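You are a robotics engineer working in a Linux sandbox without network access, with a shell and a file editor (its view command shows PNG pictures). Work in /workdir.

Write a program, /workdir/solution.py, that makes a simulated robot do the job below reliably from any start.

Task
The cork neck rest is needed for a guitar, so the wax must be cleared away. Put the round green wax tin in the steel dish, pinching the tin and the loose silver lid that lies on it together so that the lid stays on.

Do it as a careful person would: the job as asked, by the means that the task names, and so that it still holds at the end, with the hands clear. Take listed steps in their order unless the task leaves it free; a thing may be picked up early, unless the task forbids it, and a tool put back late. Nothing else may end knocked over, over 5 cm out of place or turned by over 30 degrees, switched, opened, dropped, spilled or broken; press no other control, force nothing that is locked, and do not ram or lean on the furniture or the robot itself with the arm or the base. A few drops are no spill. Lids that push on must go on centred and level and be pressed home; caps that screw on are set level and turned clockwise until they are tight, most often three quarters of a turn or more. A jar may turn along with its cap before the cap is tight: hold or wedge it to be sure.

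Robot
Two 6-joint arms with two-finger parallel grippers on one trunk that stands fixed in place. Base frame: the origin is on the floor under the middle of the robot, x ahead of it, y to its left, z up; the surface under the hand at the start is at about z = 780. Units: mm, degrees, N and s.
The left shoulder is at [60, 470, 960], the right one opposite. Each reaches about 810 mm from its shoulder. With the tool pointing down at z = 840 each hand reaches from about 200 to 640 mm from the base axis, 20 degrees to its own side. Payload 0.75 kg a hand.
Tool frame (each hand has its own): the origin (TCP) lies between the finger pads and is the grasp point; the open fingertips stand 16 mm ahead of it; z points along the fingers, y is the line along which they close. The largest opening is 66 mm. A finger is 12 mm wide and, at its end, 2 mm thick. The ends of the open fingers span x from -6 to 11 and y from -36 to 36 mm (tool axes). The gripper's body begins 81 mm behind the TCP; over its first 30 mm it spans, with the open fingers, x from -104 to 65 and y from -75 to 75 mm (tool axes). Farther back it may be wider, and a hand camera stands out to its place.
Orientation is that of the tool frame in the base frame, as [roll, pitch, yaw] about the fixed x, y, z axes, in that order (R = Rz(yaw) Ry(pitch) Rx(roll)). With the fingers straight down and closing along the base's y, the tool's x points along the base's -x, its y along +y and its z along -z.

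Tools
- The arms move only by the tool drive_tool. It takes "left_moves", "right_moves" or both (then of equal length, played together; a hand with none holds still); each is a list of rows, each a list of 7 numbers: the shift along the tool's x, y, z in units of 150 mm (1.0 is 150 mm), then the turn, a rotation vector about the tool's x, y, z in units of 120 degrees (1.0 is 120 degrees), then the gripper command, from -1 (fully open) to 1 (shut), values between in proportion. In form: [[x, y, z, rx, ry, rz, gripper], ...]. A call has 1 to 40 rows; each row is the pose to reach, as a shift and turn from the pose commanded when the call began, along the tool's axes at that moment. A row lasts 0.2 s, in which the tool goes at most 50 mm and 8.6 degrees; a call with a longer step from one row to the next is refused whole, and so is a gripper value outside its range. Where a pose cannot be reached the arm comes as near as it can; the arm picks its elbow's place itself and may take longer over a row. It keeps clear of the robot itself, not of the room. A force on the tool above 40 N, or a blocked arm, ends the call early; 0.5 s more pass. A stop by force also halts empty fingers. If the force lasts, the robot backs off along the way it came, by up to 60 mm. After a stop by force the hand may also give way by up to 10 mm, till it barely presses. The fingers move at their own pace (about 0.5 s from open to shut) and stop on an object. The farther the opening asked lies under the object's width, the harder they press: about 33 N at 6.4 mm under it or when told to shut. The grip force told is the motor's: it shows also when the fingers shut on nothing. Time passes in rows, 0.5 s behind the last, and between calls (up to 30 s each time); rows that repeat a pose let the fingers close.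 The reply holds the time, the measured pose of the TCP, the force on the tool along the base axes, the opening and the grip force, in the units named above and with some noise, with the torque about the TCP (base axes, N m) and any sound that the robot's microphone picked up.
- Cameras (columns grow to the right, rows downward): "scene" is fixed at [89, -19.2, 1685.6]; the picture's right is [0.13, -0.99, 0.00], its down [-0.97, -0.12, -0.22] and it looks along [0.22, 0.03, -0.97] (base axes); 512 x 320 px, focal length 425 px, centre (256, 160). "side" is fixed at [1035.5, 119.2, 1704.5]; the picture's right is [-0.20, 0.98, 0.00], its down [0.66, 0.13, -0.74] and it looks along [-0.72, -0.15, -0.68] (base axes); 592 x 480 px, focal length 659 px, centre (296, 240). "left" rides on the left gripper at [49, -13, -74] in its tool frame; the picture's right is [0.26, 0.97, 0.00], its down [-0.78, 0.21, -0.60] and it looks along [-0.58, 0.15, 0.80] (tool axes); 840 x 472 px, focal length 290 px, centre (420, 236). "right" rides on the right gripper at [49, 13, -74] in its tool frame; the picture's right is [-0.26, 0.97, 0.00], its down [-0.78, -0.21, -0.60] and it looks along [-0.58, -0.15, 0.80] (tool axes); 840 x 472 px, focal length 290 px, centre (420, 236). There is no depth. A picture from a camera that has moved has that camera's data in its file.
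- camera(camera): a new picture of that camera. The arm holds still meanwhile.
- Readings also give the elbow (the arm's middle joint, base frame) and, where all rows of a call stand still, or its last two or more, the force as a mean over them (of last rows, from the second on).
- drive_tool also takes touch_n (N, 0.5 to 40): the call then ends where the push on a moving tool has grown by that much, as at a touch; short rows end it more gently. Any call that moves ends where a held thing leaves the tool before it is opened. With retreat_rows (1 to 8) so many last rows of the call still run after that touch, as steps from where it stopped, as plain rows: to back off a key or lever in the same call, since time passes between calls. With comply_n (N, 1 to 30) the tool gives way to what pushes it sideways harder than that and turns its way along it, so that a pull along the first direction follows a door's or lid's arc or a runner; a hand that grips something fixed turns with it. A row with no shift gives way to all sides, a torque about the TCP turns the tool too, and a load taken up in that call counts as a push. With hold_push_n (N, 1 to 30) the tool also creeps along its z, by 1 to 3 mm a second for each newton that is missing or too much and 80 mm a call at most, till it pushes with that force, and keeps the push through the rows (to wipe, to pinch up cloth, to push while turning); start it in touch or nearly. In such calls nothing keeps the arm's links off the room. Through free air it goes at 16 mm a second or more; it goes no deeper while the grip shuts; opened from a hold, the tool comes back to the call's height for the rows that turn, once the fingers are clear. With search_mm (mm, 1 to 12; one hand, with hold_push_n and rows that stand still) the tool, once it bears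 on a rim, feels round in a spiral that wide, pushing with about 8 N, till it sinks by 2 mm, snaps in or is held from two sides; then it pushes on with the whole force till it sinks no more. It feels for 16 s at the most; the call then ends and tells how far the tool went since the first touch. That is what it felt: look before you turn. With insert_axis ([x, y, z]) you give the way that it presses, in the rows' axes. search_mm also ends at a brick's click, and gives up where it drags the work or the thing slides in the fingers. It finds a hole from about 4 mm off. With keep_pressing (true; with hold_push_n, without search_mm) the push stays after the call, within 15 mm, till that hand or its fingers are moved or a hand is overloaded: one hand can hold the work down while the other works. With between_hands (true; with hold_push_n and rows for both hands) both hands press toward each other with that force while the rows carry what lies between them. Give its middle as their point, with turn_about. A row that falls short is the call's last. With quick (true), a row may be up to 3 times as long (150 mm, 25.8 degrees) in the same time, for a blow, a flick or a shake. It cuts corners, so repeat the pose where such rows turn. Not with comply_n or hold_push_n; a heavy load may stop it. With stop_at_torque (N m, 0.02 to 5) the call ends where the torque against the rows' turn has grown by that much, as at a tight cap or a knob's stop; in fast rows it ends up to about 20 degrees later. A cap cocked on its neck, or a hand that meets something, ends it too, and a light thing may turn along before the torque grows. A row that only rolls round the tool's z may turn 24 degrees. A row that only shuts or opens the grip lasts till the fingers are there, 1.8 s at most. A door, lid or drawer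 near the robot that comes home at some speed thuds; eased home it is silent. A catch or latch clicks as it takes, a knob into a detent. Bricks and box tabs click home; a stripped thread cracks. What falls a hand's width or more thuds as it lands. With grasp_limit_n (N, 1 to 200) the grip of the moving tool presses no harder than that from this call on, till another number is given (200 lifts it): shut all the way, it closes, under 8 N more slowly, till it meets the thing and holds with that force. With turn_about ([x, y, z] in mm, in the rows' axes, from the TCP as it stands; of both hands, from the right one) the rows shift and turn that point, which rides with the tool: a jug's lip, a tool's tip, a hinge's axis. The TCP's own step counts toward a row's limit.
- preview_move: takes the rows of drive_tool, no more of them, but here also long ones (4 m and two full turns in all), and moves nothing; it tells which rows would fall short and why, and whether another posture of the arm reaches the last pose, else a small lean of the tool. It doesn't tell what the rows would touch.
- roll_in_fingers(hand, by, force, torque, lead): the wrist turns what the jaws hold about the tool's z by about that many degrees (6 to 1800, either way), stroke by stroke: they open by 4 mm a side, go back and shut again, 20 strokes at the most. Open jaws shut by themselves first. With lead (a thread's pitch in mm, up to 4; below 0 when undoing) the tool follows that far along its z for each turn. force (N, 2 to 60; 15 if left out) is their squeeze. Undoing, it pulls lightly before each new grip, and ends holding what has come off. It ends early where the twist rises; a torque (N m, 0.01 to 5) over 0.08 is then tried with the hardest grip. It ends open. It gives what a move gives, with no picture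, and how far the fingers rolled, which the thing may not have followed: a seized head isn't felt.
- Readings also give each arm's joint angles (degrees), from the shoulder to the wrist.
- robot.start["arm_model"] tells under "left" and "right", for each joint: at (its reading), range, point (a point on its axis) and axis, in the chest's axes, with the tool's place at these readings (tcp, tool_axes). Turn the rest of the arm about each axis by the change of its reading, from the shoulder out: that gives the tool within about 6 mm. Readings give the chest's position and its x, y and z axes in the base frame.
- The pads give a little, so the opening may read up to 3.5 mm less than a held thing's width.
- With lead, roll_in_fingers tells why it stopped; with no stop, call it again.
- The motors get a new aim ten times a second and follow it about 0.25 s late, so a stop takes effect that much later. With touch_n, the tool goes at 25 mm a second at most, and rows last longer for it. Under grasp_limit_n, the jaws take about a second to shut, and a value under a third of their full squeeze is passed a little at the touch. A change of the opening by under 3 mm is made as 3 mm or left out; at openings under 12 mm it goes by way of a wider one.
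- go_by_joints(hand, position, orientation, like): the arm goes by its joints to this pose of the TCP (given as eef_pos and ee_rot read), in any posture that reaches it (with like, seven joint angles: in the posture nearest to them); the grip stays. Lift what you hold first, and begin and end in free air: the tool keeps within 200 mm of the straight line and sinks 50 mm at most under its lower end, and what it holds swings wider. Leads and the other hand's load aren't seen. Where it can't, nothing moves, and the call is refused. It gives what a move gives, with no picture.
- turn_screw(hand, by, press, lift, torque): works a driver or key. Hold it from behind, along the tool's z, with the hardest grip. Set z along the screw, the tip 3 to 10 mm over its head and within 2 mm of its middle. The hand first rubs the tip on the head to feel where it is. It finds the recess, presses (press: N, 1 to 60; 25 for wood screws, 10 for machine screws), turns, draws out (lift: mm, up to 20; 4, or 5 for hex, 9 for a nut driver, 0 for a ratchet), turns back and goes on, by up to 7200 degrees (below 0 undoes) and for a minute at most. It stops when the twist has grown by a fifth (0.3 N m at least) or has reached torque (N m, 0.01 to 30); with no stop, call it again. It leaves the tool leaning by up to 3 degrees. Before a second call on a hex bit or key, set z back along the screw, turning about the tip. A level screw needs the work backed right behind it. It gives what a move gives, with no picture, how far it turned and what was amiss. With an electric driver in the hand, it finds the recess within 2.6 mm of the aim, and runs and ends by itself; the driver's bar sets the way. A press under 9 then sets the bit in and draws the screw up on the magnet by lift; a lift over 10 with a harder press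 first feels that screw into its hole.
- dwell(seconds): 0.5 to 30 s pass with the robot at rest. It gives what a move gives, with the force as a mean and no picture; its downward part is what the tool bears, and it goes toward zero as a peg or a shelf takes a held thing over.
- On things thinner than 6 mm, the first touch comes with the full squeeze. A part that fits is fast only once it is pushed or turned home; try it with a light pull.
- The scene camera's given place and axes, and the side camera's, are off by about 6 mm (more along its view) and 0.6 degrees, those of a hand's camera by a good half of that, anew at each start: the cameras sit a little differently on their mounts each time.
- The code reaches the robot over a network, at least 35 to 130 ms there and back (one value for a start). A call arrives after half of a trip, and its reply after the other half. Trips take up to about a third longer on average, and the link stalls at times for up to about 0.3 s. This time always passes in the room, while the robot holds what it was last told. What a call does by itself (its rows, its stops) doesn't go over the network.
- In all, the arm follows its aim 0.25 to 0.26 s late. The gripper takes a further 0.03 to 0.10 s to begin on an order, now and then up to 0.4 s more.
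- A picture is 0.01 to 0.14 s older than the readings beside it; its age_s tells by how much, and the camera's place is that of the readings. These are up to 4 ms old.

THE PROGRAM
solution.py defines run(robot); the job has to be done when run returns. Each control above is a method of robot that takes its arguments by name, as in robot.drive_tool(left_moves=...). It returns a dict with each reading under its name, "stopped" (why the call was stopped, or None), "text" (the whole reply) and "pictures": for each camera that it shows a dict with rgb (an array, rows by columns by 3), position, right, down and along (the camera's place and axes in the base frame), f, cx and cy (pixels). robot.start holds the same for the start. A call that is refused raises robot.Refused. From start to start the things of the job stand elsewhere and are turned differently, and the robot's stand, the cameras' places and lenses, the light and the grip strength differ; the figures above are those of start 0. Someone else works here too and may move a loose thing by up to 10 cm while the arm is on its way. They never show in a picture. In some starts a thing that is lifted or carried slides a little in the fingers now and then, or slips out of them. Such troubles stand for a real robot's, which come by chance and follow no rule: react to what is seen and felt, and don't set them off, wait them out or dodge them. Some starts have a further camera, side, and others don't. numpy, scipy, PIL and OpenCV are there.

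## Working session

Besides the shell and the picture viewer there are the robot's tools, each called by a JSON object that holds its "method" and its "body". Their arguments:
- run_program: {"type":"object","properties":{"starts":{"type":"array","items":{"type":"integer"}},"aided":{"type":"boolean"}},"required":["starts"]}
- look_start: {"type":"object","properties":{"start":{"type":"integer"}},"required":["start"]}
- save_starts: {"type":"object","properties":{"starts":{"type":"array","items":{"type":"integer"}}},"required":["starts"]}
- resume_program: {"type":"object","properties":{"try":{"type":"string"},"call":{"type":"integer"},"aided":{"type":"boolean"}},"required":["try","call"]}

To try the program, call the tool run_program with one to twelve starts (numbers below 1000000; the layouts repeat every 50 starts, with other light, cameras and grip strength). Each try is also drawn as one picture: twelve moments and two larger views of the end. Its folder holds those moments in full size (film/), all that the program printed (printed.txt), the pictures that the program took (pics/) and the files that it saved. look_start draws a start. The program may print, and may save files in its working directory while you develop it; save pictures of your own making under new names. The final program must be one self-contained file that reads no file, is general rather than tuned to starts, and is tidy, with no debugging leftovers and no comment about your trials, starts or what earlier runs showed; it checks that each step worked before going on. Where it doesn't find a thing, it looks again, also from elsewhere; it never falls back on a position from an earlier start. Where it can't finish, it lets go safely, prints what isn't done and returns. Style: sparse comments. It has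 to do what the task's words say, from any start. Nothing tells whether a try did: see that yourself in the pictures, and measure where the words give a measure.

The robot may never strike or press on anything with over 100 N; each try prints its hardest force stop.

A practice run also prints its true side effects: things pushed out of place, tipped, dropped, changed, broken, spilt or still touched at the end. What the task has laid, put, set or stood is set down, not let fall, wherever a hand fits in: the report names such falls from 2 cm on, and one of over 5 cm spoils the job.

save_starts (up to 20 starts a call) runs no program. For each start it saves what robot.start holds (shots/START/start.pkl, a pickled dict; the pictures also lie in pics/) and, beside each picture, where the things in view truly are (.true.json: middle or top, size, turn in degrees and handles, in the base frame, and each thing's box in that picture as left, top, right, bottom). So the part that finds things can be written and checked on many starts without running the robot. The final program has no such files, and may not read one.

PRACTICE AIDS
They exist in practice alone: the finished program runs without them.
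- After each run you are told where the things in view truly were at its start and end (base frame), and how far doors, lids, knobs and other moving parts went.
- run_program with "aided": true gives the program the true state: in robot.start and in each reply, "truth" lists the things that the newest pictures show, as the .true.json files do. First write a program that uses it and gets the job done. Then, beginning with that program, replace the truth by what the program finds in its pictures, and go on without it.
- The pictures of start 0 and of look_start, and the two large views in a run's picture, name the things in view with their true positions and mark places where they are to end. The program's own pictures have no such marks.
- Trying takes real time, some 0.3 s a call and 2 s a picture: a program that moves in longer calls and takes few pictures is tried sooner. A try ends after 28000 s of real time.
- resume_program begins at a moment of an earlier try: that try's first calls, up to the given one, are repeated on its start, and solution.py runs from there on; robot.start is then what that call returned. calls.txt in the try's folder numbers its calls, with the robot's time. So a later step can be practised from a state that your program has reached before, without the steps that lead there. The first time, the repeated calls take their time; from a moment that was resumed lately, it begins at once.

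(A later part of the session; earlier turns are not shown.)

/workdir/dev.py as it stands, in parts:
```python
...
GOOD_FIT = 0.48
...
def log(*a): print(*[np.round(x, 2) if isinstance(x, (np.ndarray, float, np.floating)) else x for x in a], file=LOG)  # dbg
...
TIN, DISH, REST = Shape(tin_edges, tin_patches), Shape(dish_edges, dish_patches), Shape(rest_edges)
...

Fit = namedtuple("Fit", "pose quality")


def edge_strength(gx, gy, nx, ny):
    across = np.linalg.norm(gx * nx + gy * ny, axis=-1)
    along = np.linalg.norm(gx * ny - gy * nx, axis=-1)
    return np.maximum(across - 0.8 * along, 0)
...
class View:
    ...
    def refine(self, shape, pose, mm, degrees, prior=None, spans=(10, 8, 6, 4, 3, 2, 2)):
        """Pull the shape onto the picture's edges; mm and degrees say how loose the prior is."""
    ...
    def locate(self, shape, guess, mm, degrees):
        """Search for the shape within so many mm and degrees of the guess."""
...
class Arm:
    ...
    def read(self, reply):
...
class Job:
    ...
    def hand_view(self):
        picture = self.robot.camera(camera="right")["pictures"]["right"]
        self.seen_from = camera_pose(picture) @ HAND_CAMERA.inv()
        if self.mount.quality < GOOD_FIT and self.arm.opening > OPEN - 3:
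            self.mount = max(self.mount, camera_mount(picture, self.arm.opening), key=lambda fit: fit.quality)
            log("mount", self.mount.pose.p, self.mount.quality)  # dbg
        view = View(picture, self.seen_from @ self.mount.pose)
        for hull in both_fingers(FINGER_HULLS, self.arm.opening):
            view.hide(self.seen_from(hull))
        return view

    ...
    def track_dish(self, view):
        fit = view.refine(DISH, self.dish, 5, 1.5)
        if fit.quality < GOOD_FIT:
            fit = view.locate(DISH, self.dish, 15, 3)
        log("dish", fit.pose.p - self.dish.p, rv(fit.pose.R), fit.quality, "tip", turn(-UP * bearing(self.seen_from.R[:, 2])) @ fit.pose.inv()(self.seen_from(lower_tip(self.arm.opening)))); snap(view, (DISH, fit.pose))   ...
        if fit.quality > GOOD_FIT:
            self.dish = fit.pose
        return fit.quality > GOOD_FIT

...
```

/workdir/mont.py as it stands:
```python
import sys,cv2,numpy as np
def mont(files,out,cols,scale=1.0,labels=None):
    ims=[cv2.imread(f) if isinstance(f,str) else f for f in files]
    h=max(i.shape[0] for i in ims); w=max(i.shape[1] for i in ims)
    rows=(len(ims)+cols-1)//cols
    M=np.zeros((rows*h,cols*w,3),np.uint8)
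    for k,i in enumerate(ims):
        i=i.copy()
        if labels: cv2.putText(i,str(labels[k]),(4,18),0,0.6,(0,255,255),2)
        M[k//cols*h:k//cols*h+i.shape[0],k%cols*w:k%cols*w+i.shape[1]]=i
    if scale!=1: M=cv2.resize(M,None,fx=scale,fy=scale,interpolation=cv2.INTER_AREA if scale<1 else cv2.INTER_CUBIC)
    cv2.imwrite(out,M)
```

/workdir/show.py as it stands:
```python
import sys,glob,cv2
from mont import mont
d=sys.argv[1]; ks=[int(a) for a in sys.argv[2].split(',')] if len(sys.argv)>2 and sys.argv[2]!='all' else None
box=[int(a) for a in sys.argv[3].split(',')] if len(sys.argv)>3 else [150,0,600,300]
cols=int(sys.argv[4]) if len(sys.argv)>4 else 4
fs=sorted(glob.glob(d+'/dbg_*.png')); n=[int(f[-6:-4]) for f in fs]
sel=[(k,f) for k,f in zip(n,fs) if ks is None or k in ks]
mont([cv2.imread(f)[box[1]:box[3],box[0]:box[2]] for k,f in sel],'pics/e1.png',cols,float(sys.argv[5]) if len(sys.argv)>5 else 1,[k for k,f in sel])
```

View /workdir/runs/010_start0/film.png

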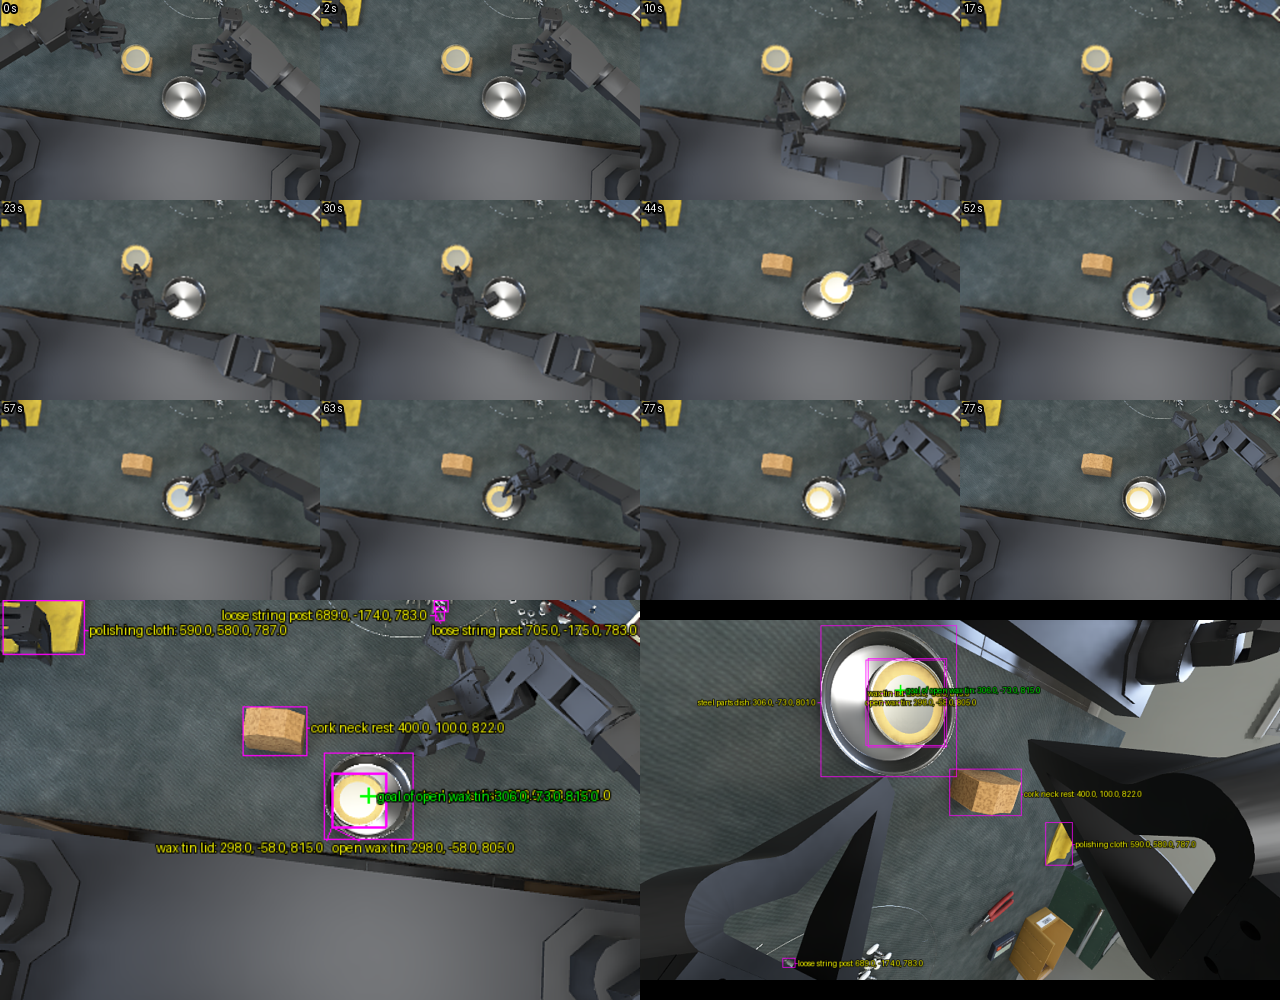

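```bash
cd /workdir && grep -n "snap" runs/010_start0/log.txt | wc -l; python3 show.py runs/010_start0 7,9,11,13,14,15,16,17,18 0,0,600,380 3 1
```

```text
18
```

View /workdir/pics/e1.png

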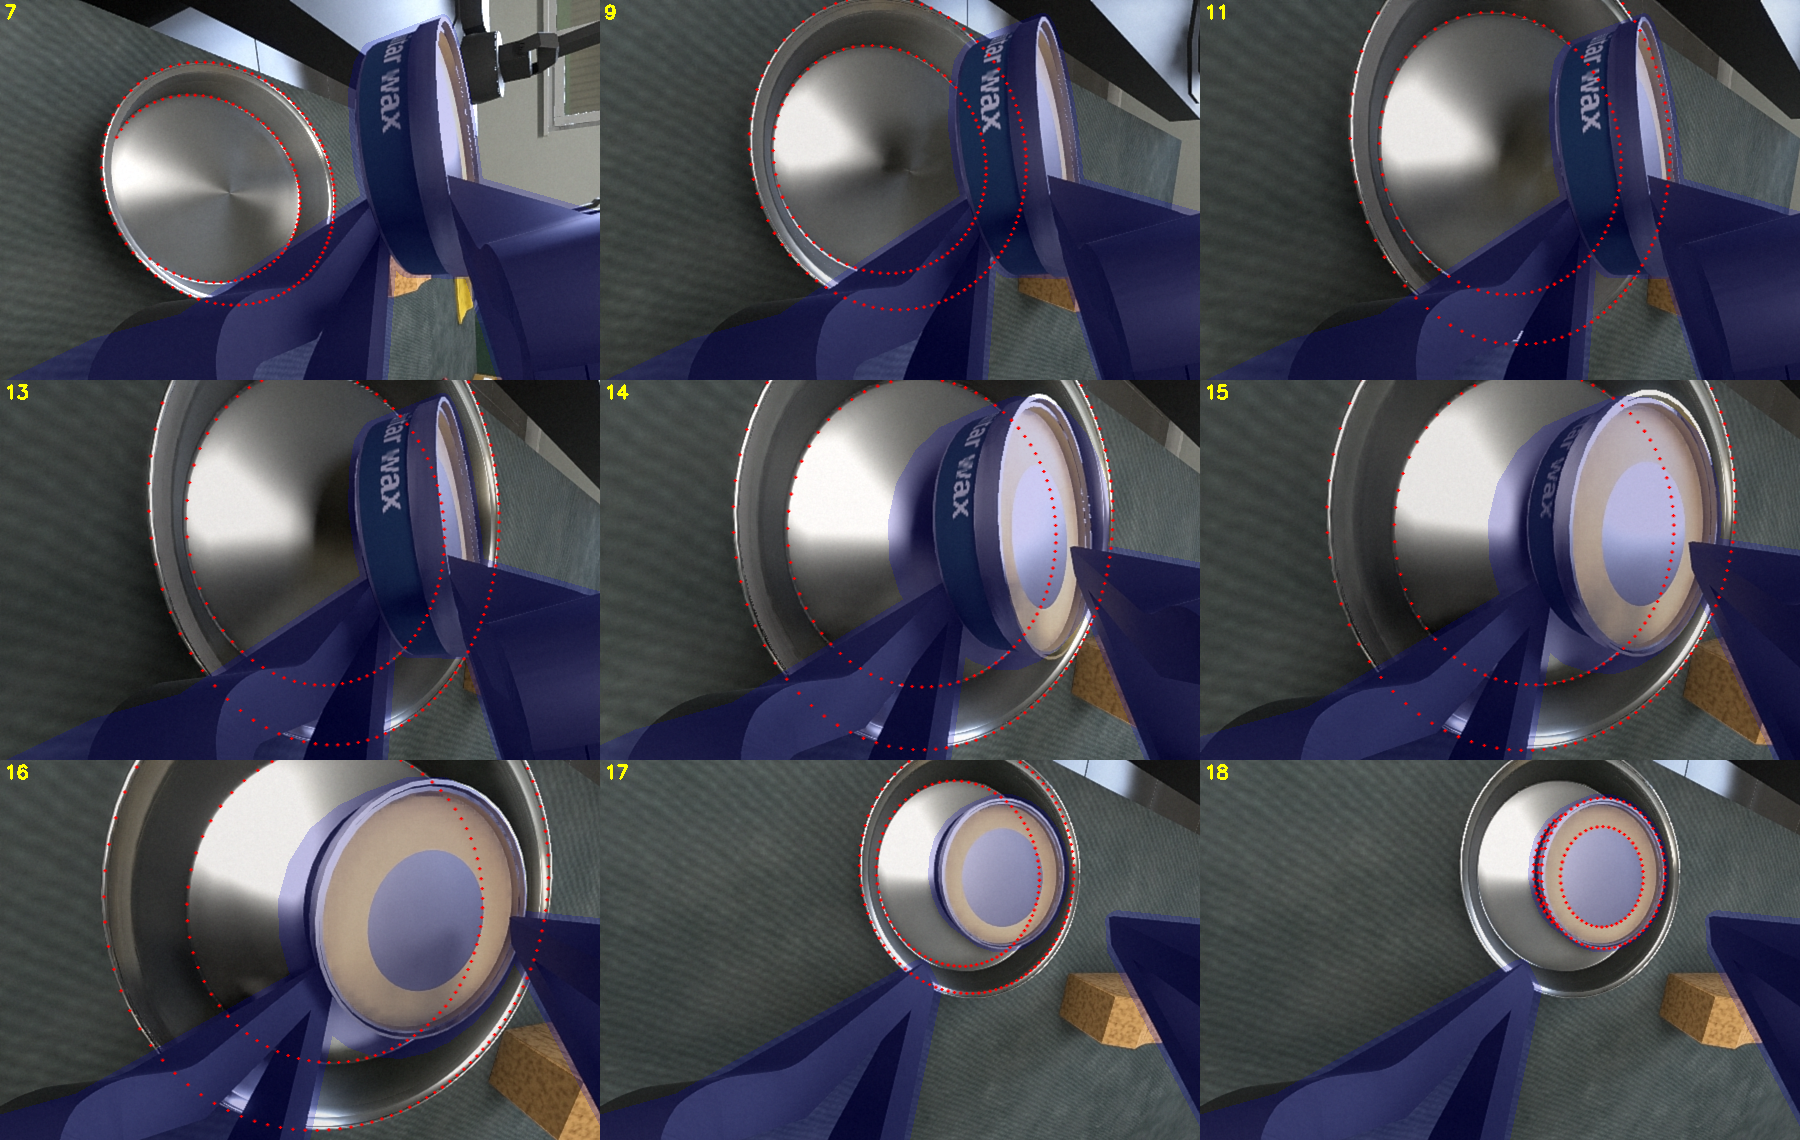

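```bash
cd /workdir && python3 - <<'EOF'
s=open('dev.py').read()
s=s.replace("""        fit = view.refine(DISH, self.dish, 5, 1.5)
        if fit.quality < GOOD_FIT:
            fit = view.locate(DISH, self.dish, 15, 3)
""","""        fit = max(view.refine(DISH, self.dish, 5, 1.5), view.locate(DISH, self.dish, 10, 1.5), key=quality)
""")
s=s.replace("key=lambda fit: fit.quality)","key=quality)")
s=s.replace('''Fit = namedtuple("Fit", "pose quality")
''','''Fit = namedtuple("Fit", "pose quality")


def quality(fit):
    return fit.quality
''')
open('dev.py','w').write(s)
EOF
cp dev.py solution.py
cat > summ.py <<'EOF'
import sys,glob,re
for d in sorted(glob.glob('runs/'+sys.argv[1]+'_start*'),key=lambda a:int(a.split('start')[1])):
    L=open(d+'/log.txt').read().split('\n'); out=[]
    last=lambda l:l.split()[-1]
    g=lambda k:[l for l in L if l.startswith(k)]
    print(d.split('/')[1],open(d+'/printed.txt').read().strip()[-80:].replace('\n','|'),'| spot',[l.split()[2] for l in g('spot')],'mount',[last(l) for l in g('mount')],'surv',[l[7:l.index(']')+1]+last(l) for l in g('survey')],'rest',[last(l) for l in g('rest')],'trk',[l.split(']')[1].split()[:2] for l in g('track')][-1:],len(g('track')))
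    print('    held',[l[5:l.index(']')+1] for l in g('held')][::max(1,len(g('held'))-1)],min([last(l) for l in g('held')],default=0),'hover',[l[6:l.index(']')+1]+last(l) for l in g('hover')],'dish',[l.split(']')[2].split()[0] for l in g('dish')],g('result'),g('wide'))
EOF
```

```text
(no output)
```

{"method": "run_program", "body": {"starts": [1,3,4,5,6,7,8,10,11,12,13,14]}}

```text
start 1: the program ran to its end; ended at 74 s after 36 calls; force stops 0; side effects: none; picture: runs/011_start1/film.png
truly, at the start (base frame, mm): open wax tin middle [400.0, 100.0, 874.0], turned -90.0 degrees; steel parts dish middle [309.0, -107.0, 801.0], turned -30.0 degrees; wax tin lid middle [400.0, 100.0, 884.0], turned -90.0 degrees; cork neck rest middle [400.0, 100.0, 822.0], turned -90.0 degrees; loose string post middle [689.0, -174.0, 783.0], turned -151.0 degrees; loose string post middle [701.0, -158.0, 783.0], turned -175.0 degrees; loose string post middle [708.0, -132.0, 783.0], turned -176.0 degrees
truly, at the end (base frame, mm): open wax tin middle [301.0, -92.0, 805.0], turned 11.0 degrees; steel parts dish middle [309.0, -107.0, 801.0], turned -30.0 degrees; wax tin lid middle [301.0, -92.0, 815.0], turned 11.0 degrees; cork neck rest middle [400.0, 100.0, 822.0], turned -90.0 degrees; polishing cloth middle [590.0, 580.0, 787.0], its own corners [[502.0, 633.0, 783.0], [521.0, 498.0, 786.0], [679.0, 517.0, 787.0], [658.0, 665.0, 784.0]], 95% lying open; red guitar D-string tuning key middle [687.0, -352.0, 839.0], turned to 0.0 degrees (shut 0.0, open 360.0); loose string post middle [708.0, -132.0, 783.0], turned -176.0 degrees; loose string post middle [719.0, -151.0, 783.0], turned 174.0 degrees; loose string post middle [716.0,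 -113.0, 783.0], turned 167.0 degrees; loose string post middle [717.0, -124.0, 783.0], turned 172.0 degrees
truly, parts that move: red guitar low E-string tuning key turns from 0 (shut) to 360 (open) degrees: 0 at the start, 0 to 0 on the way, 0 at the end; red guitar A-string tuning key turns from 0 (shut) to 360 (open) degrees: 0 at the start, 0 to 0 on the way, 0 at the end; red guitar D-string tuning key turns from 0 (shut) to 360 (open) degrees: 0 at the start, 0 to 0 on the way, 0 at the end; low E tuner turns from -1 (shut) to 1 (open) degrees: -0 at the start, -0 to -0 on the way, -0 at the end; A tuner turns from -1 (shut) to 1 (open) degrees: -0 at the start, -0 to -0 on the way, -0 at the end; D tuner turns from -1 (shut) to 1 (open) degrees: -0 at the start, -0 to -0 on the way, -0 at the end
done

start 3: the program ran to its end; ended at 69 s after 37 calls; force stops 0; side effects: none; picture: runs/011_start3/film.png
truly, at the start (base frame, mm): open wax tin middle [450.0, 100.0, 874.0], turned -90.0 degrees; steel parts dish middle [413.0, -95.0, 801.0], turned -137.0 degrees; wax tin lid middle [450.0, 100.0, 884.0], turned -90.0 degrees; cork neck rest middle [450.0, 100.0, 822.0], turned -90.0 degrees
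truly, at the end (base frame, mm): open wax tin middle [429.0, -89.0, 805.0], turned -90.0 degrees; steel parts dish middle [413.0, -95.0, 801.0], turned -137.0 degrees; wax tin lid middle [429.0, -89.0, 815.0], turned -90.0 degrees; cork neck rest middle [450.0, 100.0, 822.0], turned -90.0 degrees; polishing cloth middle [640.0, 580.0, 787.0], its own corners [[552.0, 633.0, 783.0], [571.0, 498.0, 786.0], [729.0, 516.0, 787.0], [708.0, 665.0, 784.0]], 95% lying open; loose string post middle [739.0, -174.0, 783.0], turned -151.0 degrees
truly, parts that move: red guitar D-string tuning key turns from 0 (shut) to 360 (open) degrees: 0 at the start, 0 to 0 on the way, 0 at the end; red guitar A-string tuning key turns from 0 (shut) to 360 (open) degrees: 0 at the start, 0 to 0 on the way, 0 at the end; red guitar low E-string tuning key turns from 0 (shut) to 360 (open) degrees: 0 at the start, 0 to 0 on the way, 0 at the end
done

start 4: the program ran to its end; ended at 76 s after 39 calls; force stops 0; side effects: none; picture: runs/011_start4/film.png
truly, at the start (base frame, mm): open wax tin middle [500.0, 100.0, 874.0], turned -90.0 degrees; steel parts dish middle [450.0, -88.0, 801.0], turned -115.0 degrees; wax tin lid middle [500.0, 100.0, 884.0], turned -90.0 degrees; cork neck rest middle [500.0, 100.0, 822.0], turned -90.0 degrees
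truly, at the end (base frame, mm): open wax tin middle [467.0, -84.0, 805.0], turned -96.0 degrees; steel parts dish middle [450.0, -88.0, 801.0], turned -115.0 degrees; wax tin lid middle [467.0, -83.0, 815.0], turned -96.0 degrees; cork neck rest middle [500.0, 100.0, 822.0], turned -90.0 degrees
done

start 5: the program ran to its end; ended at 71 s after 36 calls; force stops 0; side effects: none; picture: runs/011_start5/film.png
truly, at the start (base frame, mm): open wax tin middle [450.0, 50.0, 874.0], turned -90.0 degrees; steel parts dish middle [599.0, -136.0, 801.0], turned 178.0 degrees; wax tin lid middle [450.0, 50.0, 884.0], turned -90.0 degrees; cork neck rest middle [450.0, 50.0, 822.0], turned -90.0 degrees; loose string post middle [739.0, -224.0, 783.0], turned -151.0 degrees; loose string post middle [751.0, -209.0, 783.0], turned -175.0 degrees; loose string post middle [755.0, -225.0, 783.0], turned -128.0 degrees; loose string post middle [758.0, -182.0, 783.0], turned -176.0 degrees; loose string post middle [766.0, -163.0, 783.0], turned 167.0 degrees; loose string post middle [767.0, -174.0, 783.0], turned 172.0 degrees; loose string post middle [769.0, -201.0, 783.0], turned 174.0 degrees; red guitar A-string tuning key middle [715.0, -433.0, 845.0], turned to 0.0 degrees (shut 0.0, open 360.0); red guitar low E-string tuning key middle [693.0, -464.0, 850.0], turned to 0.0 degrees (shut 0.0, open 360.0)
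truly, at the end (base frame, mm): open wax tin middle [616.0, -136.0, 805.0], turned -98.0 degrees; steel parts dish middle [599.0, -136.0, 801.0], turned 178.0 degrees; wax tin lid middle [616.0, -136.0, 815.0], turned -98.0 degrees; cork neck rest middle [450.0, 50.0, 822.0], turned -90.0 degrees; loose string post middle [739.0, -224.0, 783.0], turned -151.0 degrees; loose string post middle [758.0, -182.0, 783.0], turned -176.0 degrees; loose string post middle [751.0, -209.0, 783.0], turned -175.0 degrees; loose string post middle [766.0, -163.0, 783.0], turned 167.0 degrees; loose string post middle [767.0, -174.0, 783.0], turned 172.0 degrees; loose string post middle [755.0, -225.0, 783.0], turned -128.0 degrees; loose string post middle [769.0, -201.0, 783.0], turned 174.0 degrees; loose string post middle [777.0, -195.0, 783.0], turned 177.0 degrees; loose string post middle [779.0, -187.0, 783.0], turned -179.0 degrees; loose string post middle [769.0, -220.0, 783.0], turned -123.0 degrees; worm peg middle [797.0, -92.0, 783.0], turned 38.0 degrees; old guitar string middle [801.0, -123.0, 781.0]
truly, parts that move: red guitar A-string tuning key turns from 0 (shut) to 360 (open) degrees: 0 at the start, 0 to 0 on the way, 0 at the end; red guitar low E-string tuning key turns from 0 (shut) to 360 (open) degrees: 0 at the start, 0 to 0 on the way, 0 at the end
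done

start 6: the program ran to its end; ended at 76 s after 39 calls; force stops 0; side effects: none; picture: runs/011_start6/film.png
truly, at the start (base frame, mm): open wax tin middle [450.0, 50.0, 874.0], turned -90.0 degrees; steel parts dish middle [521.0, -134.0, 801.0], turned -146.0 degrees; wax tin lid middle [450.0, 50.0, 884.0], turned -90.0 degrees; cork neck rest middle [450.0, 50.0, 822.0], turned -90.0 degrees
truly, at the end (base frame, mm): open wax tin middle [538.0, -131.0, 805.0], turned -94.0 degrees; steel parts dish middle [521.0, -134.0, 801.0], turned -146.0 degrees; wax tin lid middle [537.0, -131.0, 815.0], turned -94.0 degrees; cork neck rest middle [450.0, 50.0, 822.0], turned -90.0 degrees; loose string post middle [739.0, -224.0, 783.0], turned -151.0 degrees; loose string post middle [751.0, -208.0, 783.0], turned -175.0 degrees; loose string post middle [758.0, -182.0, 783.0], turned -176.0 degrees; loose string post middle [756.0, -224.0, 783.0], turned -128.0 degrees; loose string post middle [766.0, -163.0, 783.0], turned 167.0 degrees; loose string post middle [767.0, -174.0, 783.0], turned 172.0 degrees; loose string post middle [769.0, -201.0, 783.0], turned 174.0 degrees; loose string post middle [769.0, -220.0, 783.0], turned -123.0 degrees; loose string post middle [777.0, -195.0, 783.0], turned 177.0 degrees; loose string post middle [779.0, -187.0, 783.0], turned -179.0 degrees; loose string post middle [776.0, -243.0, 783.0], turned -178.0 degrees; polishing cloth middle [640.0, 530.0, 787.0], its own corners [[552.0, 583.0, 783.0], [571.0, 448.0, 786.0], [729.0, 467.0, 787.0], [708.0, 615.0, 784.0]], 95% lying open
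done

start 7: the program ran to its end; ended at 71 s after 36 calls; force stops 0; side effects: none; picture: runs/011_start7/film.png
truly, at the start (base frame, mm): open wax tin middle [450.0, 100.0, 874.0], turned -90.0 degrees; steel parts dish middle [415.0, -103.0, 801.0], turned 123.0 degrees; wax tin lid middle [450.0, 100.0, 884.0], turned -90.0 degrees; cork neck rest middle [450.0, 100.0, 822.0], turned -90.0 degrees
truly, at the end (base frame, mm): open wax tin middle [431.0, -99.0, 805.0], turned -86.0 degrees; steel parts dish middle [415.0, -103.0, 801.0], turned 123.0 degrees; wax tin lid middle [431.0, -99.0, 815.0], turned -86.0 degrees; cork neck rest middle [450.0, 100.0, 822.0], turned -90.0 degrees; polishing cloth middle [640.0, 580.0, 787.0], its own corners [[552.0, 633.0, 783.0], [571.0, 498.0, 786.0], [729.0, 517.0, 787.0], [708.0, 665.0, 784.0]], 95% lying open; loose string post middle [739.0, -174.0, 783.0], turned -151.0 degrees; loose string post middle [751.0, -158.0, 783.0], turned -175.0 degrees
truly, parts that move: red guitar D-string tuning key turns from 0 (shut) to 360 (open) degrees: 0 at the start, 0 to 0 on the way, 0 at the end; red guitar A-string tuning key turns from 0 (shut) to 360 (open) degrees: 0 at the start, 0 to 0 on the way, 0 at the end; red guitar low E-string tuning key turns from 0 (shut) to 360 (open) degrees: 0 at the start, 0 to 0 on the way, 0 at the end
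done

start 8: the program ran to its end; ended at 83 s after 44 calls; force stops 0; side effects: none; picture: runs/011_start8/film.png
truly, at the start (base frame, mm): open wax tin middle [450.0, 100.0, 874.0], turned -90.0 degrees; steel parts dish middle [439.0, -76.0, 801.0], turned 172.0 degrees; wax tin lid middle [450.0, 100.0, 884.0], turned -90.0 degrees; cork neck rest middle [450.0, 100.0, 822.0], turned -90.0 degrees
truly, at the end (base frame, mm): open wax tin middle [455.0, -71.0, 805.0], turned -86.0 degrees; steel parts dish middle [439.0, -76.0, 801.0], turned 173.0 degrees; wax tin lid middle [455.0, -71.0, 815.0], turned -86.0 degrees; cork neck rest middle [450.0, 100.0, 822.0], turned -90.0 degrees; polishing cloth middle [640.0, 580.0, 787.0], its own corners [[552.0, 633.0, 783.0], [571.0, 498.0, 786.0], [729.0, 516.0, 787.0], [708.0, 665.0, 784.0]], 95% lying open; loose string post middle [739.0, -174.0, 783.0], turned -151.0 degrees; loose string post middle [751.0, -159.0, 783.0], turned -175.0 degrees; loose string post middle [758.0, -132.0, 783.0], turned -176.0 degrees; loose string post middle [755.0, -175.0, 783.0], turned -128.0 degrees; loose string post middle [766.0, -113.0, 783.0], turned 167.0 degrees; loose string post middle [767.0, -124.0, 783.0], turned 172.0 degrees; loose string post middle [769.0, -151.0, 783.0], turned 174.0 degrees; loose string post middle [769.0, -170.0, 783.0], turned -123.0 degrees
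truly, parts that move: red guitar D-string tuning key turns from 0 (shut) to 360 (open) degrees: 0 at the start, 0 to 0 on the way, 0 at the end; red guitar A-string tuning key turns from 0 (shut) to 360 (open) degrees: 0 at the start, 0 to 0 on the way, 0 at the end; red guitar low E-string tuning key turns from 0 (shut) to 360 (open) degrees: 0 at the start, 0 to 0 on the way, 0 at the end
done

start 10: the program ran to its end; ended at 70 s after 37 calls; force stops 0; side effects: none; picture: runs/011_start10/film.png
truly, at the start (base frame, mm): open wax tin middle [450.0, 50.0, 874.0], turned -90.0 degrees; steel parts dish middle [505.0, -133.0, 801.0], turned -155.0 degrees; wax tin lid middle [450.0, 50.0, 884.0], turned -90.0 degrees; cork neck rest middle [450.0, 50.0, 822.0], turned -90.0 degrees
truly, at the end (base frame, mm): open wax tin middle [522.0, -133.0, 805.0], turned -100.0 degrees; steel parts dish middle [505.0, -133.0, 801.0], turned -155.0 degrees; wax tin lid middle [521.0, -133.0, 815.0], turned -100.0 degrees; cork neck rest middle [450.0, 50.0, 822.0], turned -90.0 degrees; loose string post middle [739.0, -224.0, 783.0], turned -151.0 degrees; loose string post middle [751.0, -208.0, 783.0], turned -175.0 degrees; loose string post middle [758.0, -182.0, 783.0], turned -176.0 degrees; polishing cloth middle [640.0, 530.0, 787.0], its own corners [[552.0, 583.0, 783.0], [571.0, 448.0, 786.0], [729.0, 467.0, 787.0], [708.0, 615.0, 784.0]], 95% lying open; loose string post middle [756.0, -224.0, 783.0], turned -128.0 degrees; loose string post middle [766.0, -163.0, 783.0], turned 167.0 degrees; loose string post middle [767.0, -174.0, 783.0], turned 172.0 degrees; loose string post middle [769.0, -201.0, 783.0], turned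 174.0 degrees; loose string post middle [769.0, -220.0, 783.0], turned -123.0 degrees; loose string post middle [777.0, -195.0, 783.0], turned 177.0 degrees; loose string post middle [779.0, -187.0, 783.0], turned -179.0 degrees; worm peg middle [797.0, -92.0, 783.0], turned 38.0 degrees
done

start 11: the program ran to its end; ended at 80 s after 40 calls; force stops 0; side effects: none; picture: runs/011_start11/film.png
truly, at the start (base frame, mm): open wax tin middle [450.0, 100.0, 874.0], turned -90.0 degrees; steel parts dish middle [355.0, -75.0, 801.0], turned -114.0 degrees; wax tin lid middle [450.0, 100.0, 884.0], turned -90.0 degrees; cork neck rest middle [450.0, 100.0, 822.0], turned -90.0 degrees
truly, at the end (base frame, mm): open wax tin middle [349.0, -59.0, 805.0], turned 10.0 degrees; steel parts dish middle [355.0, -75.0, 801.0], turned -114.0 degrees; wax tin lid middle [349.0, -60.0, 815.0], turned 10.0 degrees; cork neck rest middle [450.0, 100.0, 822.0], turned -90.0 degrees; polishing cloth middle [640.0, 580.0, 787.0], its own corners [[552.0, 633.0, 783.0], [571.0, 498.0, 786.0], [729.0, 517.0, 787.0], [708.0, 665.0, 784.0]], 95% lying open; loose string post middle [739.0, -174.0, 783.0], turned -151.0 degrees; loose string post middle [756.0, -174.0, 783.0], turned -128.0 degrees
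truly, parts that move: red guitar A-string tuning key turns from 0 (shut) to 360 (open) degrees: 0 at the start, 0 to 0 on the way, 0 at the end; red guitar low E-string tuning key turns from 0 (shut) to 360 (open) degrees: 0 at the start, 0 to 0 on the way, 0 at the end; red guitar D-string tuning key turns from 0 (shut) to 360 (open) degrees: 0 at the start, 0 to 0 on the way, 0 at the end
done

start 12: the program ran to its end; ended at 69 s after 35 calls; force stops 0; side effects: none; picture: runs/011_start12/film.png
truly, at the start (base frame, mm): open wax tin middle [450.0, 100.0, 874.0], turned -90.0 degrees; steel parts dish middle [425.0, -81.0, 801.0], turned 117.0 degrees; wax tin lid middle [450.0, 100.0, 884.0], turned -90.0 degrees; cork neck rest middle [450.0, 100.0, 822.0], turned -90.0 degrees; polishing cloth middle [640.0, 580.0, 787.0], its own corners [[552.0, 633.0, 783.0], [571.0, 498.0, 786.0], [729.0, 516.0, 787.0], [708.0, 665.0, 784.0]], 95% lying open
truly, at the end (base frame, mm): open wax tin middle [441.0, -76.0, 805.0], turned -94.0 degrees; steel parts dish middle [425.0, -81.0, 801.0], turned 117.0 degrees; wax tin lid middle [441.0, -76.0, 815.0], turned -94.0 degrees; cork neck rest middle [450.0, 100.0, 822.0], turned -90.0 degrees; polishing cloth middle [640.0, 580.0, 787.0], its own corners [[552.0, 633.0, 783.0], [571.0, 498.0, 786.0], [729.0, 516.0, 787.0], [708.0, 665.0, 784.0]], 95% lying open; loose string post middle [751.0, -159.0, 783.0], turned -175.0 degrees
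truly, parts that move: red guitar A-string tuning key turns from 0 (shut) to 360 (open) degrees: 0 at the start, 0 to 0 on the way, 0 at the end; red guitar D-string tuning key turns from 0 (shut) to 360 (open) degrees: 0 at the start, 0 to 0 on the way, 0 at the end; red guitar low E-string tuning key turns from 0 (shut) to 360 (open) degrees: 0 at the start, 0 to 0 on the way, 0 at the end
done

start 13: the program ran to its end; ended at 78 s after 42 calls; force stops 0; side effects: none; picture: runs/011_start13/film.png
truly, at the start (base frame, mm): open wax tin middle [450.0, 100.0, 874.0], turned -90.0 degrees; steel parts dish middle [581.0, -85.0, 801.0], turned 165.0 degrees; wax tin lid middle [450.0, 100.0, 884.0], turned -90.0 degrees; cork neck rest middle [450.0, 100.0, 822.0], turned -90.0 degrees
truly, at the end (base frame, mm): open wax tin middle [598.0, -81.0, 805.0], turned -95.0 degrees; steel parts dish middle [581.0, -85.0, 801.0], turned 165.0 degrees; wax tin lid middle [598.0, -81.0, 815.0], turned -95.0 degrees; cork neck rest middle [450.0, 100.0, 822.0], turned -90.0 degrees; loose string post middle [739.0, -174.0, 783.0], turned -151.0 degrees; loose string post middle [751.0, -159.0, 783.0], turned -175.0 degrees; loose string post middle [758.0, -132.0, 783.0], turned -176.0 degrees; loose string post middle [766.0, -113.0, 783.0], turned 167.0 degrees; loose string post middle [767.0, -124.0, 783.0], turned 172.0 degrees; loose string post middle [755.0, -175.0, 783.0], turned -128.0 degrees; loose string post middle [769.0, -151.0, 783.0], turned 174.0 degrees; loose string post middle [769.0, -170.0, 783.0], turned -123.0 degrees; loose string post middle [777.0, -145.0, 783.0], turned 177.0 degrees; loose string post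 middle [779.0, -137.0, 783.0], turned -179.0 degrees; worm peg middle [797.0, -42.0, 783.0], turned 38.0 degrees; loose string post middle [776.0, -193.0, 783.0], turned -178.0 degrees
done

start 14: the program ran to its end; ended at 77 s after 39 calls; force stops 0; side effects: none; picture: runs/011_start14/film.png
truly, at the start (base frame, mm): open wax tin middle [400.0, 50.0, 874.0], turned -90.0 degrees; steel parts dish middle [294.0, -118.0, 801.0], turned -102.0 degrees; wax tin lid middle [400.0, 50.0, 884.0], turned -90.0 degrees; cork neck rest middle [400.0, 50.0, 822.0], turned -90.0 degrees; red guitar low E-string tuning key middle [643.0, -464.0, 850.0], turned to 0.0 degrees (shut 0.0, open 360.0); red guitar A-string tuning key middle [665.0, -433.0, 845.0], turned to 0.0 degrees (shut 0.0, open 360.0); red guitar D-string tuning key middle [687.0, -402.0, 839.0], turned to 0.0 degrees (shut 0.0, open 360.0); loose string post middle [689.0, -224.0, 783.0], turned -151.0 degrees; low E string post middle [671.0, -472.0, 867.0], turned to -0.0 degrees (shut 0.0, open 360.0); low E tuner middle [666.0, -476.0, 850.0], turned to -0.0 degrees (shut -1.0, open 1.0); loose string post middle [701.0, -209.0, 783.0], turned -175.0 degrees
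truly, at the end (base frame, mm): open wax tin middle [287.0, -102.0, 805.0], turned 15.0 degrees; steel parts dish middle [294.0, -118.0, 801.0], turned -102.0 degrees; wax tin lid middle [287.0, -102.0, 815.0], turned 16.0 degrees; cork neck rest middle [400.0, 50.0, 822.0], turned -90.0 degrees; polishing cloth middle [590.0, 530.0, 787.0], its own corners [[502.0, 583.0, 783.0], [521.0, 448.0, 786.0], [679.0, 466.0, 787.0], [658.0, 615.0, 784.0]], 95% lying open; loose string post middle [689.0, -224.0, 783.0], turned -151.0 degrees; loose string post middle [701.0, -209.0, 783.0], turned -175.0 degrees; loose string post middle [708.0, -182.0, 783.0], turned -176.0 degrees; loose string post middle [705.0, -225.0, 783.0], turned -128.0 degrees
truly, parts that move: red guitar low E-string tuning key turns from 0 (shut) to 360 (open) degrees: 0 at the start, 0 to 0 on the way, 0 at the end; red guitar A-string tuning key turns from 0 (shut) to 360 (open) degrees: 0 at the start, 0 to 0 on the way, 0 at the end; red guitar D-string tuning key turns from 0 (shut) to 360 (open) degrees: 0 at the start, 0 to 0 on the way, 0 at the end; low E string post turns from 0 (shut) to 360 (open) degrees: -0 at the start, -0 to -0 on the way, -0 at the end; low E tuner turns from -1 (shut) to 1 (open) degrees: -0 at the start, -0 to -0 on the way, -0 at the end
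done
```

```bash
cd /workdir && python3 summ.py 011 | sed "s/'//g" | cut -c1-260
```

```text
011_start1 done | spot [0.92, 1.09] mount [0.53] surv [[-5.15 -2.09  7.12]0.7] rest [0.79] trk [[0.68, 0.77]] 3
    held [[ 0.61 -0.65 43.86], [ 0.35 -0.59 44.55]] 0.6 hover [115.11 [-16.95   3.38   6.54]0.69] dish [0.79, 0.59, 0.64, 0.7, 0.68, 0.65, 0.7] [result [-8.5  15.6  12.36] 0.57 0.59] []
011_start3 done | spot [1.02, 1.18] mount [0.67] surv [[-10.79 -17.02   3.3 ]0.75] rest [0.81] trk [[0.76, 0.79]] 3
    held [[ 0.61 -1.17 43.21], [ 0.55 -1.69 43.3 ]] 0.73 hover [17.13 [ -9.38 -18.15   5.59]0.75] dish [0.83, 0.8, 0.72, 0.76, 0.72, 0.69, 0.81] [result [15.87  6.07 12.85] 0.34 0.7] []
011_start4 done | spot [1.03, 0.75] mount [0.71] surv [[-15.31  22.37   8.91]0.79] rest [0.76] trk [[0.77, 0.77]] 3
    held [[ 1.01 -2.06 42.11], [ 0.81 -4.01 43.99]] 0.71 hover [13.77 [-12.34  17.47   5.23]0.74] dish [0.84, 0.75, 0.69, 0.68, 0.68, 0.64, 0.82] [result [16.79  5.19 13.27] 0.34 0.73] []
011_start5 done | spot [0.95, 1.22] mount [0.69] surv [[ -3.87 -16.11   2.23]0.76] rest [0.77] trk [[0.75, 0.77]] 3
    held [[ 0.27 -2.21 42.94], [ 0.32 -2.49 42.78]] 0.69 hover [1.87 [-10.14 -18.81   3.78]0.83] dish [0.81, 0.82, 0.78, 0.73, 0.72, 0.71, 0.83] [result [16.77 -0.04 13.22] 0.29 0.7] []
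011_start6 done | spot [0.93, 1.21] mount [0.69] surv [[ 17.05 -26.2  -15.14]0.75] rest [0.72] trk [[0.74, 0.74]] 3
    held [[ 0.62 -2.3  41.91], [ 2.57 -4.03 39.19]] 0.71 hover [6.43 [  4.62 -25.3   -7.76]0.86] dish [0.7, 0.82, 0.71, 0.71, 0.67, 0.59, 0.81] [result [16.66  2.38 13.02] 0.49 0.7] []
011_start7 done | spot [0.84, 1.24] mount [0.64] surv [[ 3.16 -3.53 -9.54]0.77] rest [0.78] trk [[0.77, 0.78]] 3
    held [[ 2.4  -1.71 42.96], [ 2.48 -2.13 42.97]] 0.71 hover [15.33 [-4.98 -4.57 -3.96]0.78] dish [0.77, 0.78, 0.7, 0.7, 0.65, 0.64, 0.79] [result [16.39  3.24 12.93] 0.58 0.67] []
011_start8 done | spot [1.05, 1.25] mount [0.65] surv [[  4.44 -22.98   0.76]0.75] rest [0.79] trk [[0.74, 0.77]] 4
    held [[ 0.29 -0.82 44.71], [ 0.52 -3.28 41.19]] 0.68 hover [16.63 [  6.61 -19.67   7.18]0.81] dish [0.8, 0.82, 0.75, 0.79, 0.75, 0.7, 0.82] [result [16.34  4.61 12.92] 0.51 0.68] []
011_start10 done | spot [1.05, 1.04] mount [0.67] surv [[-6.26  8.17  0.68]0.78] rest [0.71] trk [[0.76, 0.77]] 3
    held [[ 1.88 -1.09 44.06], [ 1.9  -1.76 44.2 ]] 0.75 hover [7.12 [-6.62  5.27  0.9 ]0.8] dish [0.84, 0.8, 0.78, 0.79, 0.74, 0.71, 0.83] [result [17.1   0.35 12.54] 0.69 0.71] []
011_start11 done | spot [1.0, 1.22] mount [0.64] surv [[  9.49 -17.43  -0.6 ]0.73] rest [0.73] trk [[0.74, 0.76]] 3
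    held [[ 1.79 -1.98 43.49], [ 1.78 -2.42 43.71]] 0.7 hover [113.99 [-3.51 -1.94  6.57]0.68] dish [0.75, 0.68, 0.63, 0.66, 0.66, 0.66, 0.75] [result [-6.6  16.68 10.82] 1.21 0.6] []
011_start12 done | spot [1.01, 0.75] mount [0.65] surv [[-22.98  26.73   7.54]0.76] rest [0.79] trk [[0.7, 0.78]] 3
    held [[ 0.22 -2.04 42.67], [ 0.27 -2.43 42.62]] 0.7 hover [15.29 [-23.49  21.83   4.09]0.73] dish [0.8, 0.81, 0.76, 0.81, 0.78, 0.71, 0.81] [result [16.37  5.72 12.85] 0.38 0.67] []
011_start13 done | spot [0.92, 1.24] mount [0.7] surv [[  1.64  -0.81 -15.85]0.78] rest [0.74] trk [[0.78, 0.74]] 3
    held [[ 1.73 -2.35 42.43], [ 2.61 -4.28 39.28]] 0.73 hover [5.86 [-5.31  1.21 -8.56]0.81] dish [0.77, 0.8, 0.75, 0.73, 0.68, 0.64, 0.81] [result [16.74  3.16 13.  ] 0.47 0.69] []
011_start14 done | spot [0.94, 1.18] mount [0.7] surv [[ 5.87 -6.6   9.34]0.76] rest [0.74] trk [[0.73, 0.75]] 3
    held [[ 2.52 -1.49 43.53], [ 2.58 -3.44 39.35]] 0.67 hover [117.11 [-18.98  -1.01   7.84]0.71] dish [0.74, 0.65, 0.68, 0.69, 0.67, 0.7, 0.77] [result [-7.13 16.95 11.33] 0.97 0.65] []
```

```bash
cd /workdir && for s in 4 6 8 13 14; do echo == $s; grep -E "^(held|hover|dish)" runs/011_start$s/log.txt | cut -c1-110 | head -11; done
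```

```text
== 4
held [ 1.01 -2.06 42.11] [ 0.    0.98 -0.21] 0.75
held [ 0.9  -5.79 44.28] [-0.    0.99 -0.13] 0.71
hover 13.77 [-12.34  17.47   5.23] [-1.45 -1.93 -0.  ] 0.74
held [ 0.87 -5.92 44.3 ] [-0.01  0.99 -0.13] 0.73
dish [ 3.76 -1.66  0.05] [-1.12 -1.68 -0.  ] 0.84 tip [-25.89   3.03 102.34]
held [ 0.89 -6.01 44.34] [-0.01  0.99 -0.13] 0.72
dish [-3.22  0.35 -0.93] [-1.38 -1.01 -0.01] 0.75 tip [-15.12  -0.68  63.54]
held [ 0.81 -4.01 43.99] [-0.01  0.99 -0.17] 0.77
dish [-0.41  0.8  -0.17] [-1.28 -1.31 -0.01] 0.69 tip [-14.56   0.13  45.21]
dish [ 2.4  -1.72  0.56] [-1.39 -1.58 -0.01] 0.68 tip [-20.36   3.68  36.01]
dish [ 2.22 -2.75 -0.63] [-1.94 -2.39 -0.  ] 0.68 tip [-24.73   3.58  29.92]
== 6
held [ 0.62 -2.3  41.91] [ 0.01  0.98 -0.21] 0.74
held [ 2.56 -3.86 39.28] [-0.01  0.98 -0.18] 0.76
hover 6.43 [  4.62 -25.3   -7.76] [-0.21  2.48 -0.  ] 0.86
held [ 2.45 -4.01 39.19] [-0.01  0.98 -0.18] 0.73
dish [1.77 9.7  3.92] [ 1.09  3.05 -0.03] 0.7 tip [-22.7   -9.36  93.72]
held [ 2.46 -4.04 39.24] [-0.    0.98 -0.17] 0.71
dish [ 2.04 -1.07  1.75] [ 1.26  2.99 -0.03] 0.82 tip [-12.35   1.09  59.86]
held [ 2.57 -4.03 39.19] [-0.01  0.98 -0.18] 0.77
dish [ 1.2  -0.77  0.12] [ 1.05  2.56 -0.03] 0.71 tip [-10.55  -0.17  42.47]
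dish [-1.29  3.6  -0.08] [ 1.72  3.2  -0.04] 0.71 tip [-15.75  -1.05  36.69]
dish [-0.16  3.45  1.6 ] [ 2.23  3.59 -0.05] 0.67 tip [-19.68  -4.48  27.49]
== 8
held [ 0.29 -0.82 44.71] [ 0.01  0.97 -0.24] 0.7
held [ 0.27 -1.24 44.8 ] [ 0.    0.97 -0.23] 0.7
hover 16.63 [  6.61 -19.67   7.18] [-2.06 -2.05 -0.  ] 0.81
held [ 0.39 -3.26 41.3 ] [ 0.    0.98 -0.19] 0.68
dish [-3.48  0.55 -6.2 ] [-2.12 -0.67 -0.03] 0.8 tip [-22.81  -0.76 109.77]
held [ 0.46 -3.31 41.29] [-0.    0.98 -0.19] 0.71
dish [0.8  2.76 2.56] [-2.11 -0.97 -0.02] 0.82 tip [-15.81   0.4   61.02]
held [ 0.52 -3.28 41.19] [-0.    0.98 -0.19] 0.78
dish [0.43 0.97 0.21] [-2.07 -1.53 -0.01] 0.75 tip [-12.85   0.72  42.33]
dish [-2.23 -1.04 -1.69] [-2.45 -0.51 -0.04] 0.79 tip [-16.85  -0.66  37.59]
dish [-2.97 -0.39 -2.67] [-2.91  0.39 -0.06] 0.75 tip [-20.99  -1.03  30.85]
== 13
held [ 1.73 -2.35 42.43] [ 0.    0.98 -0.21] 0.78
held [ 2.6  -4.16 39.58] [-0.01  0.98 -0.18] 0.74
hover 5.86 [-5.31  1.21 -8.56] [ 1.62  2.19 -0.01] 0.81
held [ 2.45 -4.27 39.36] [-0.01  0.99 -0.17] 0.73
dish [4.17 4.9  7.2 ] [ 2.8   2.22 -0.03] 0.77 tip [-21.92  -2.59  92.46]
held [ 2.45 -4.32 39.42] [-0.01  0.99 -0.17] 0.74
dish [ 0.49 -1.98  0.17] [ 2.89  2.36 -0.03] 0.8 tip [-12.9    1.23  60.69]
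held [ 2.61 -4.28 39.28] [-0.01  0.99 -0.17] 0.77
dish [ 0.85 -1.59 -0.65] [ 2.65  1.98 -0.04] 0.75 tip [-11.45   1.41  42.7 ]
dish [2.35 2.52 2.22] [ 2.36  1.74 -0.04] 0.73 tip [-18.68  -1.66  33.64]
dish [0.81 0.85 1.11] [ 2.45  0.86 -0.06] 0.68 tip [-19.99  -0.79  28.61]
== 14
held [ 2.52 -1.49 43.53] [ 0.    0.97 -0.23] 0.71
held [ 2.63 -3.9  39.35] [-0.    0.98 -0.18] 0.67
hover 117.11 [-18.98  -1.01   7.84] [ 0.74  3.5  -0.01] 0.71
held [ 2.73 -4.04 39.35] [-0.    0.98 -0.18] 0.77
dish [ 2.37  0.21 -3.31] [0.23 4.08 0.01] 0.74 tip [-16.99   2.78 104.05]
held [ 2.45 -4.14 39.58] [-0.    0.98 -0.18] 0.73
dish [ 2.03  0.98 -0.15] [0.11 4.67 0.02] 0.65 tip [-14.02   5.22  59.49]
held [ 2.58 -3.44 39.35] [ 0.    0.98 -0.19] 0.79
dish [1.87 0.52 0.46] [0.46 4.54 0.01] 0.68 tip [-10.66   0.81  41.31]
dish [-0.8  -1.22 -1.01] [0.21 4.93 0.02] 0.69 tip [-16.05  -0.94  38.65]
dish [ 0.71 -0.83  0.39] [-0.5   3.41  0.04] 0.67 tip [-19.52  -0.85  29.29]
```

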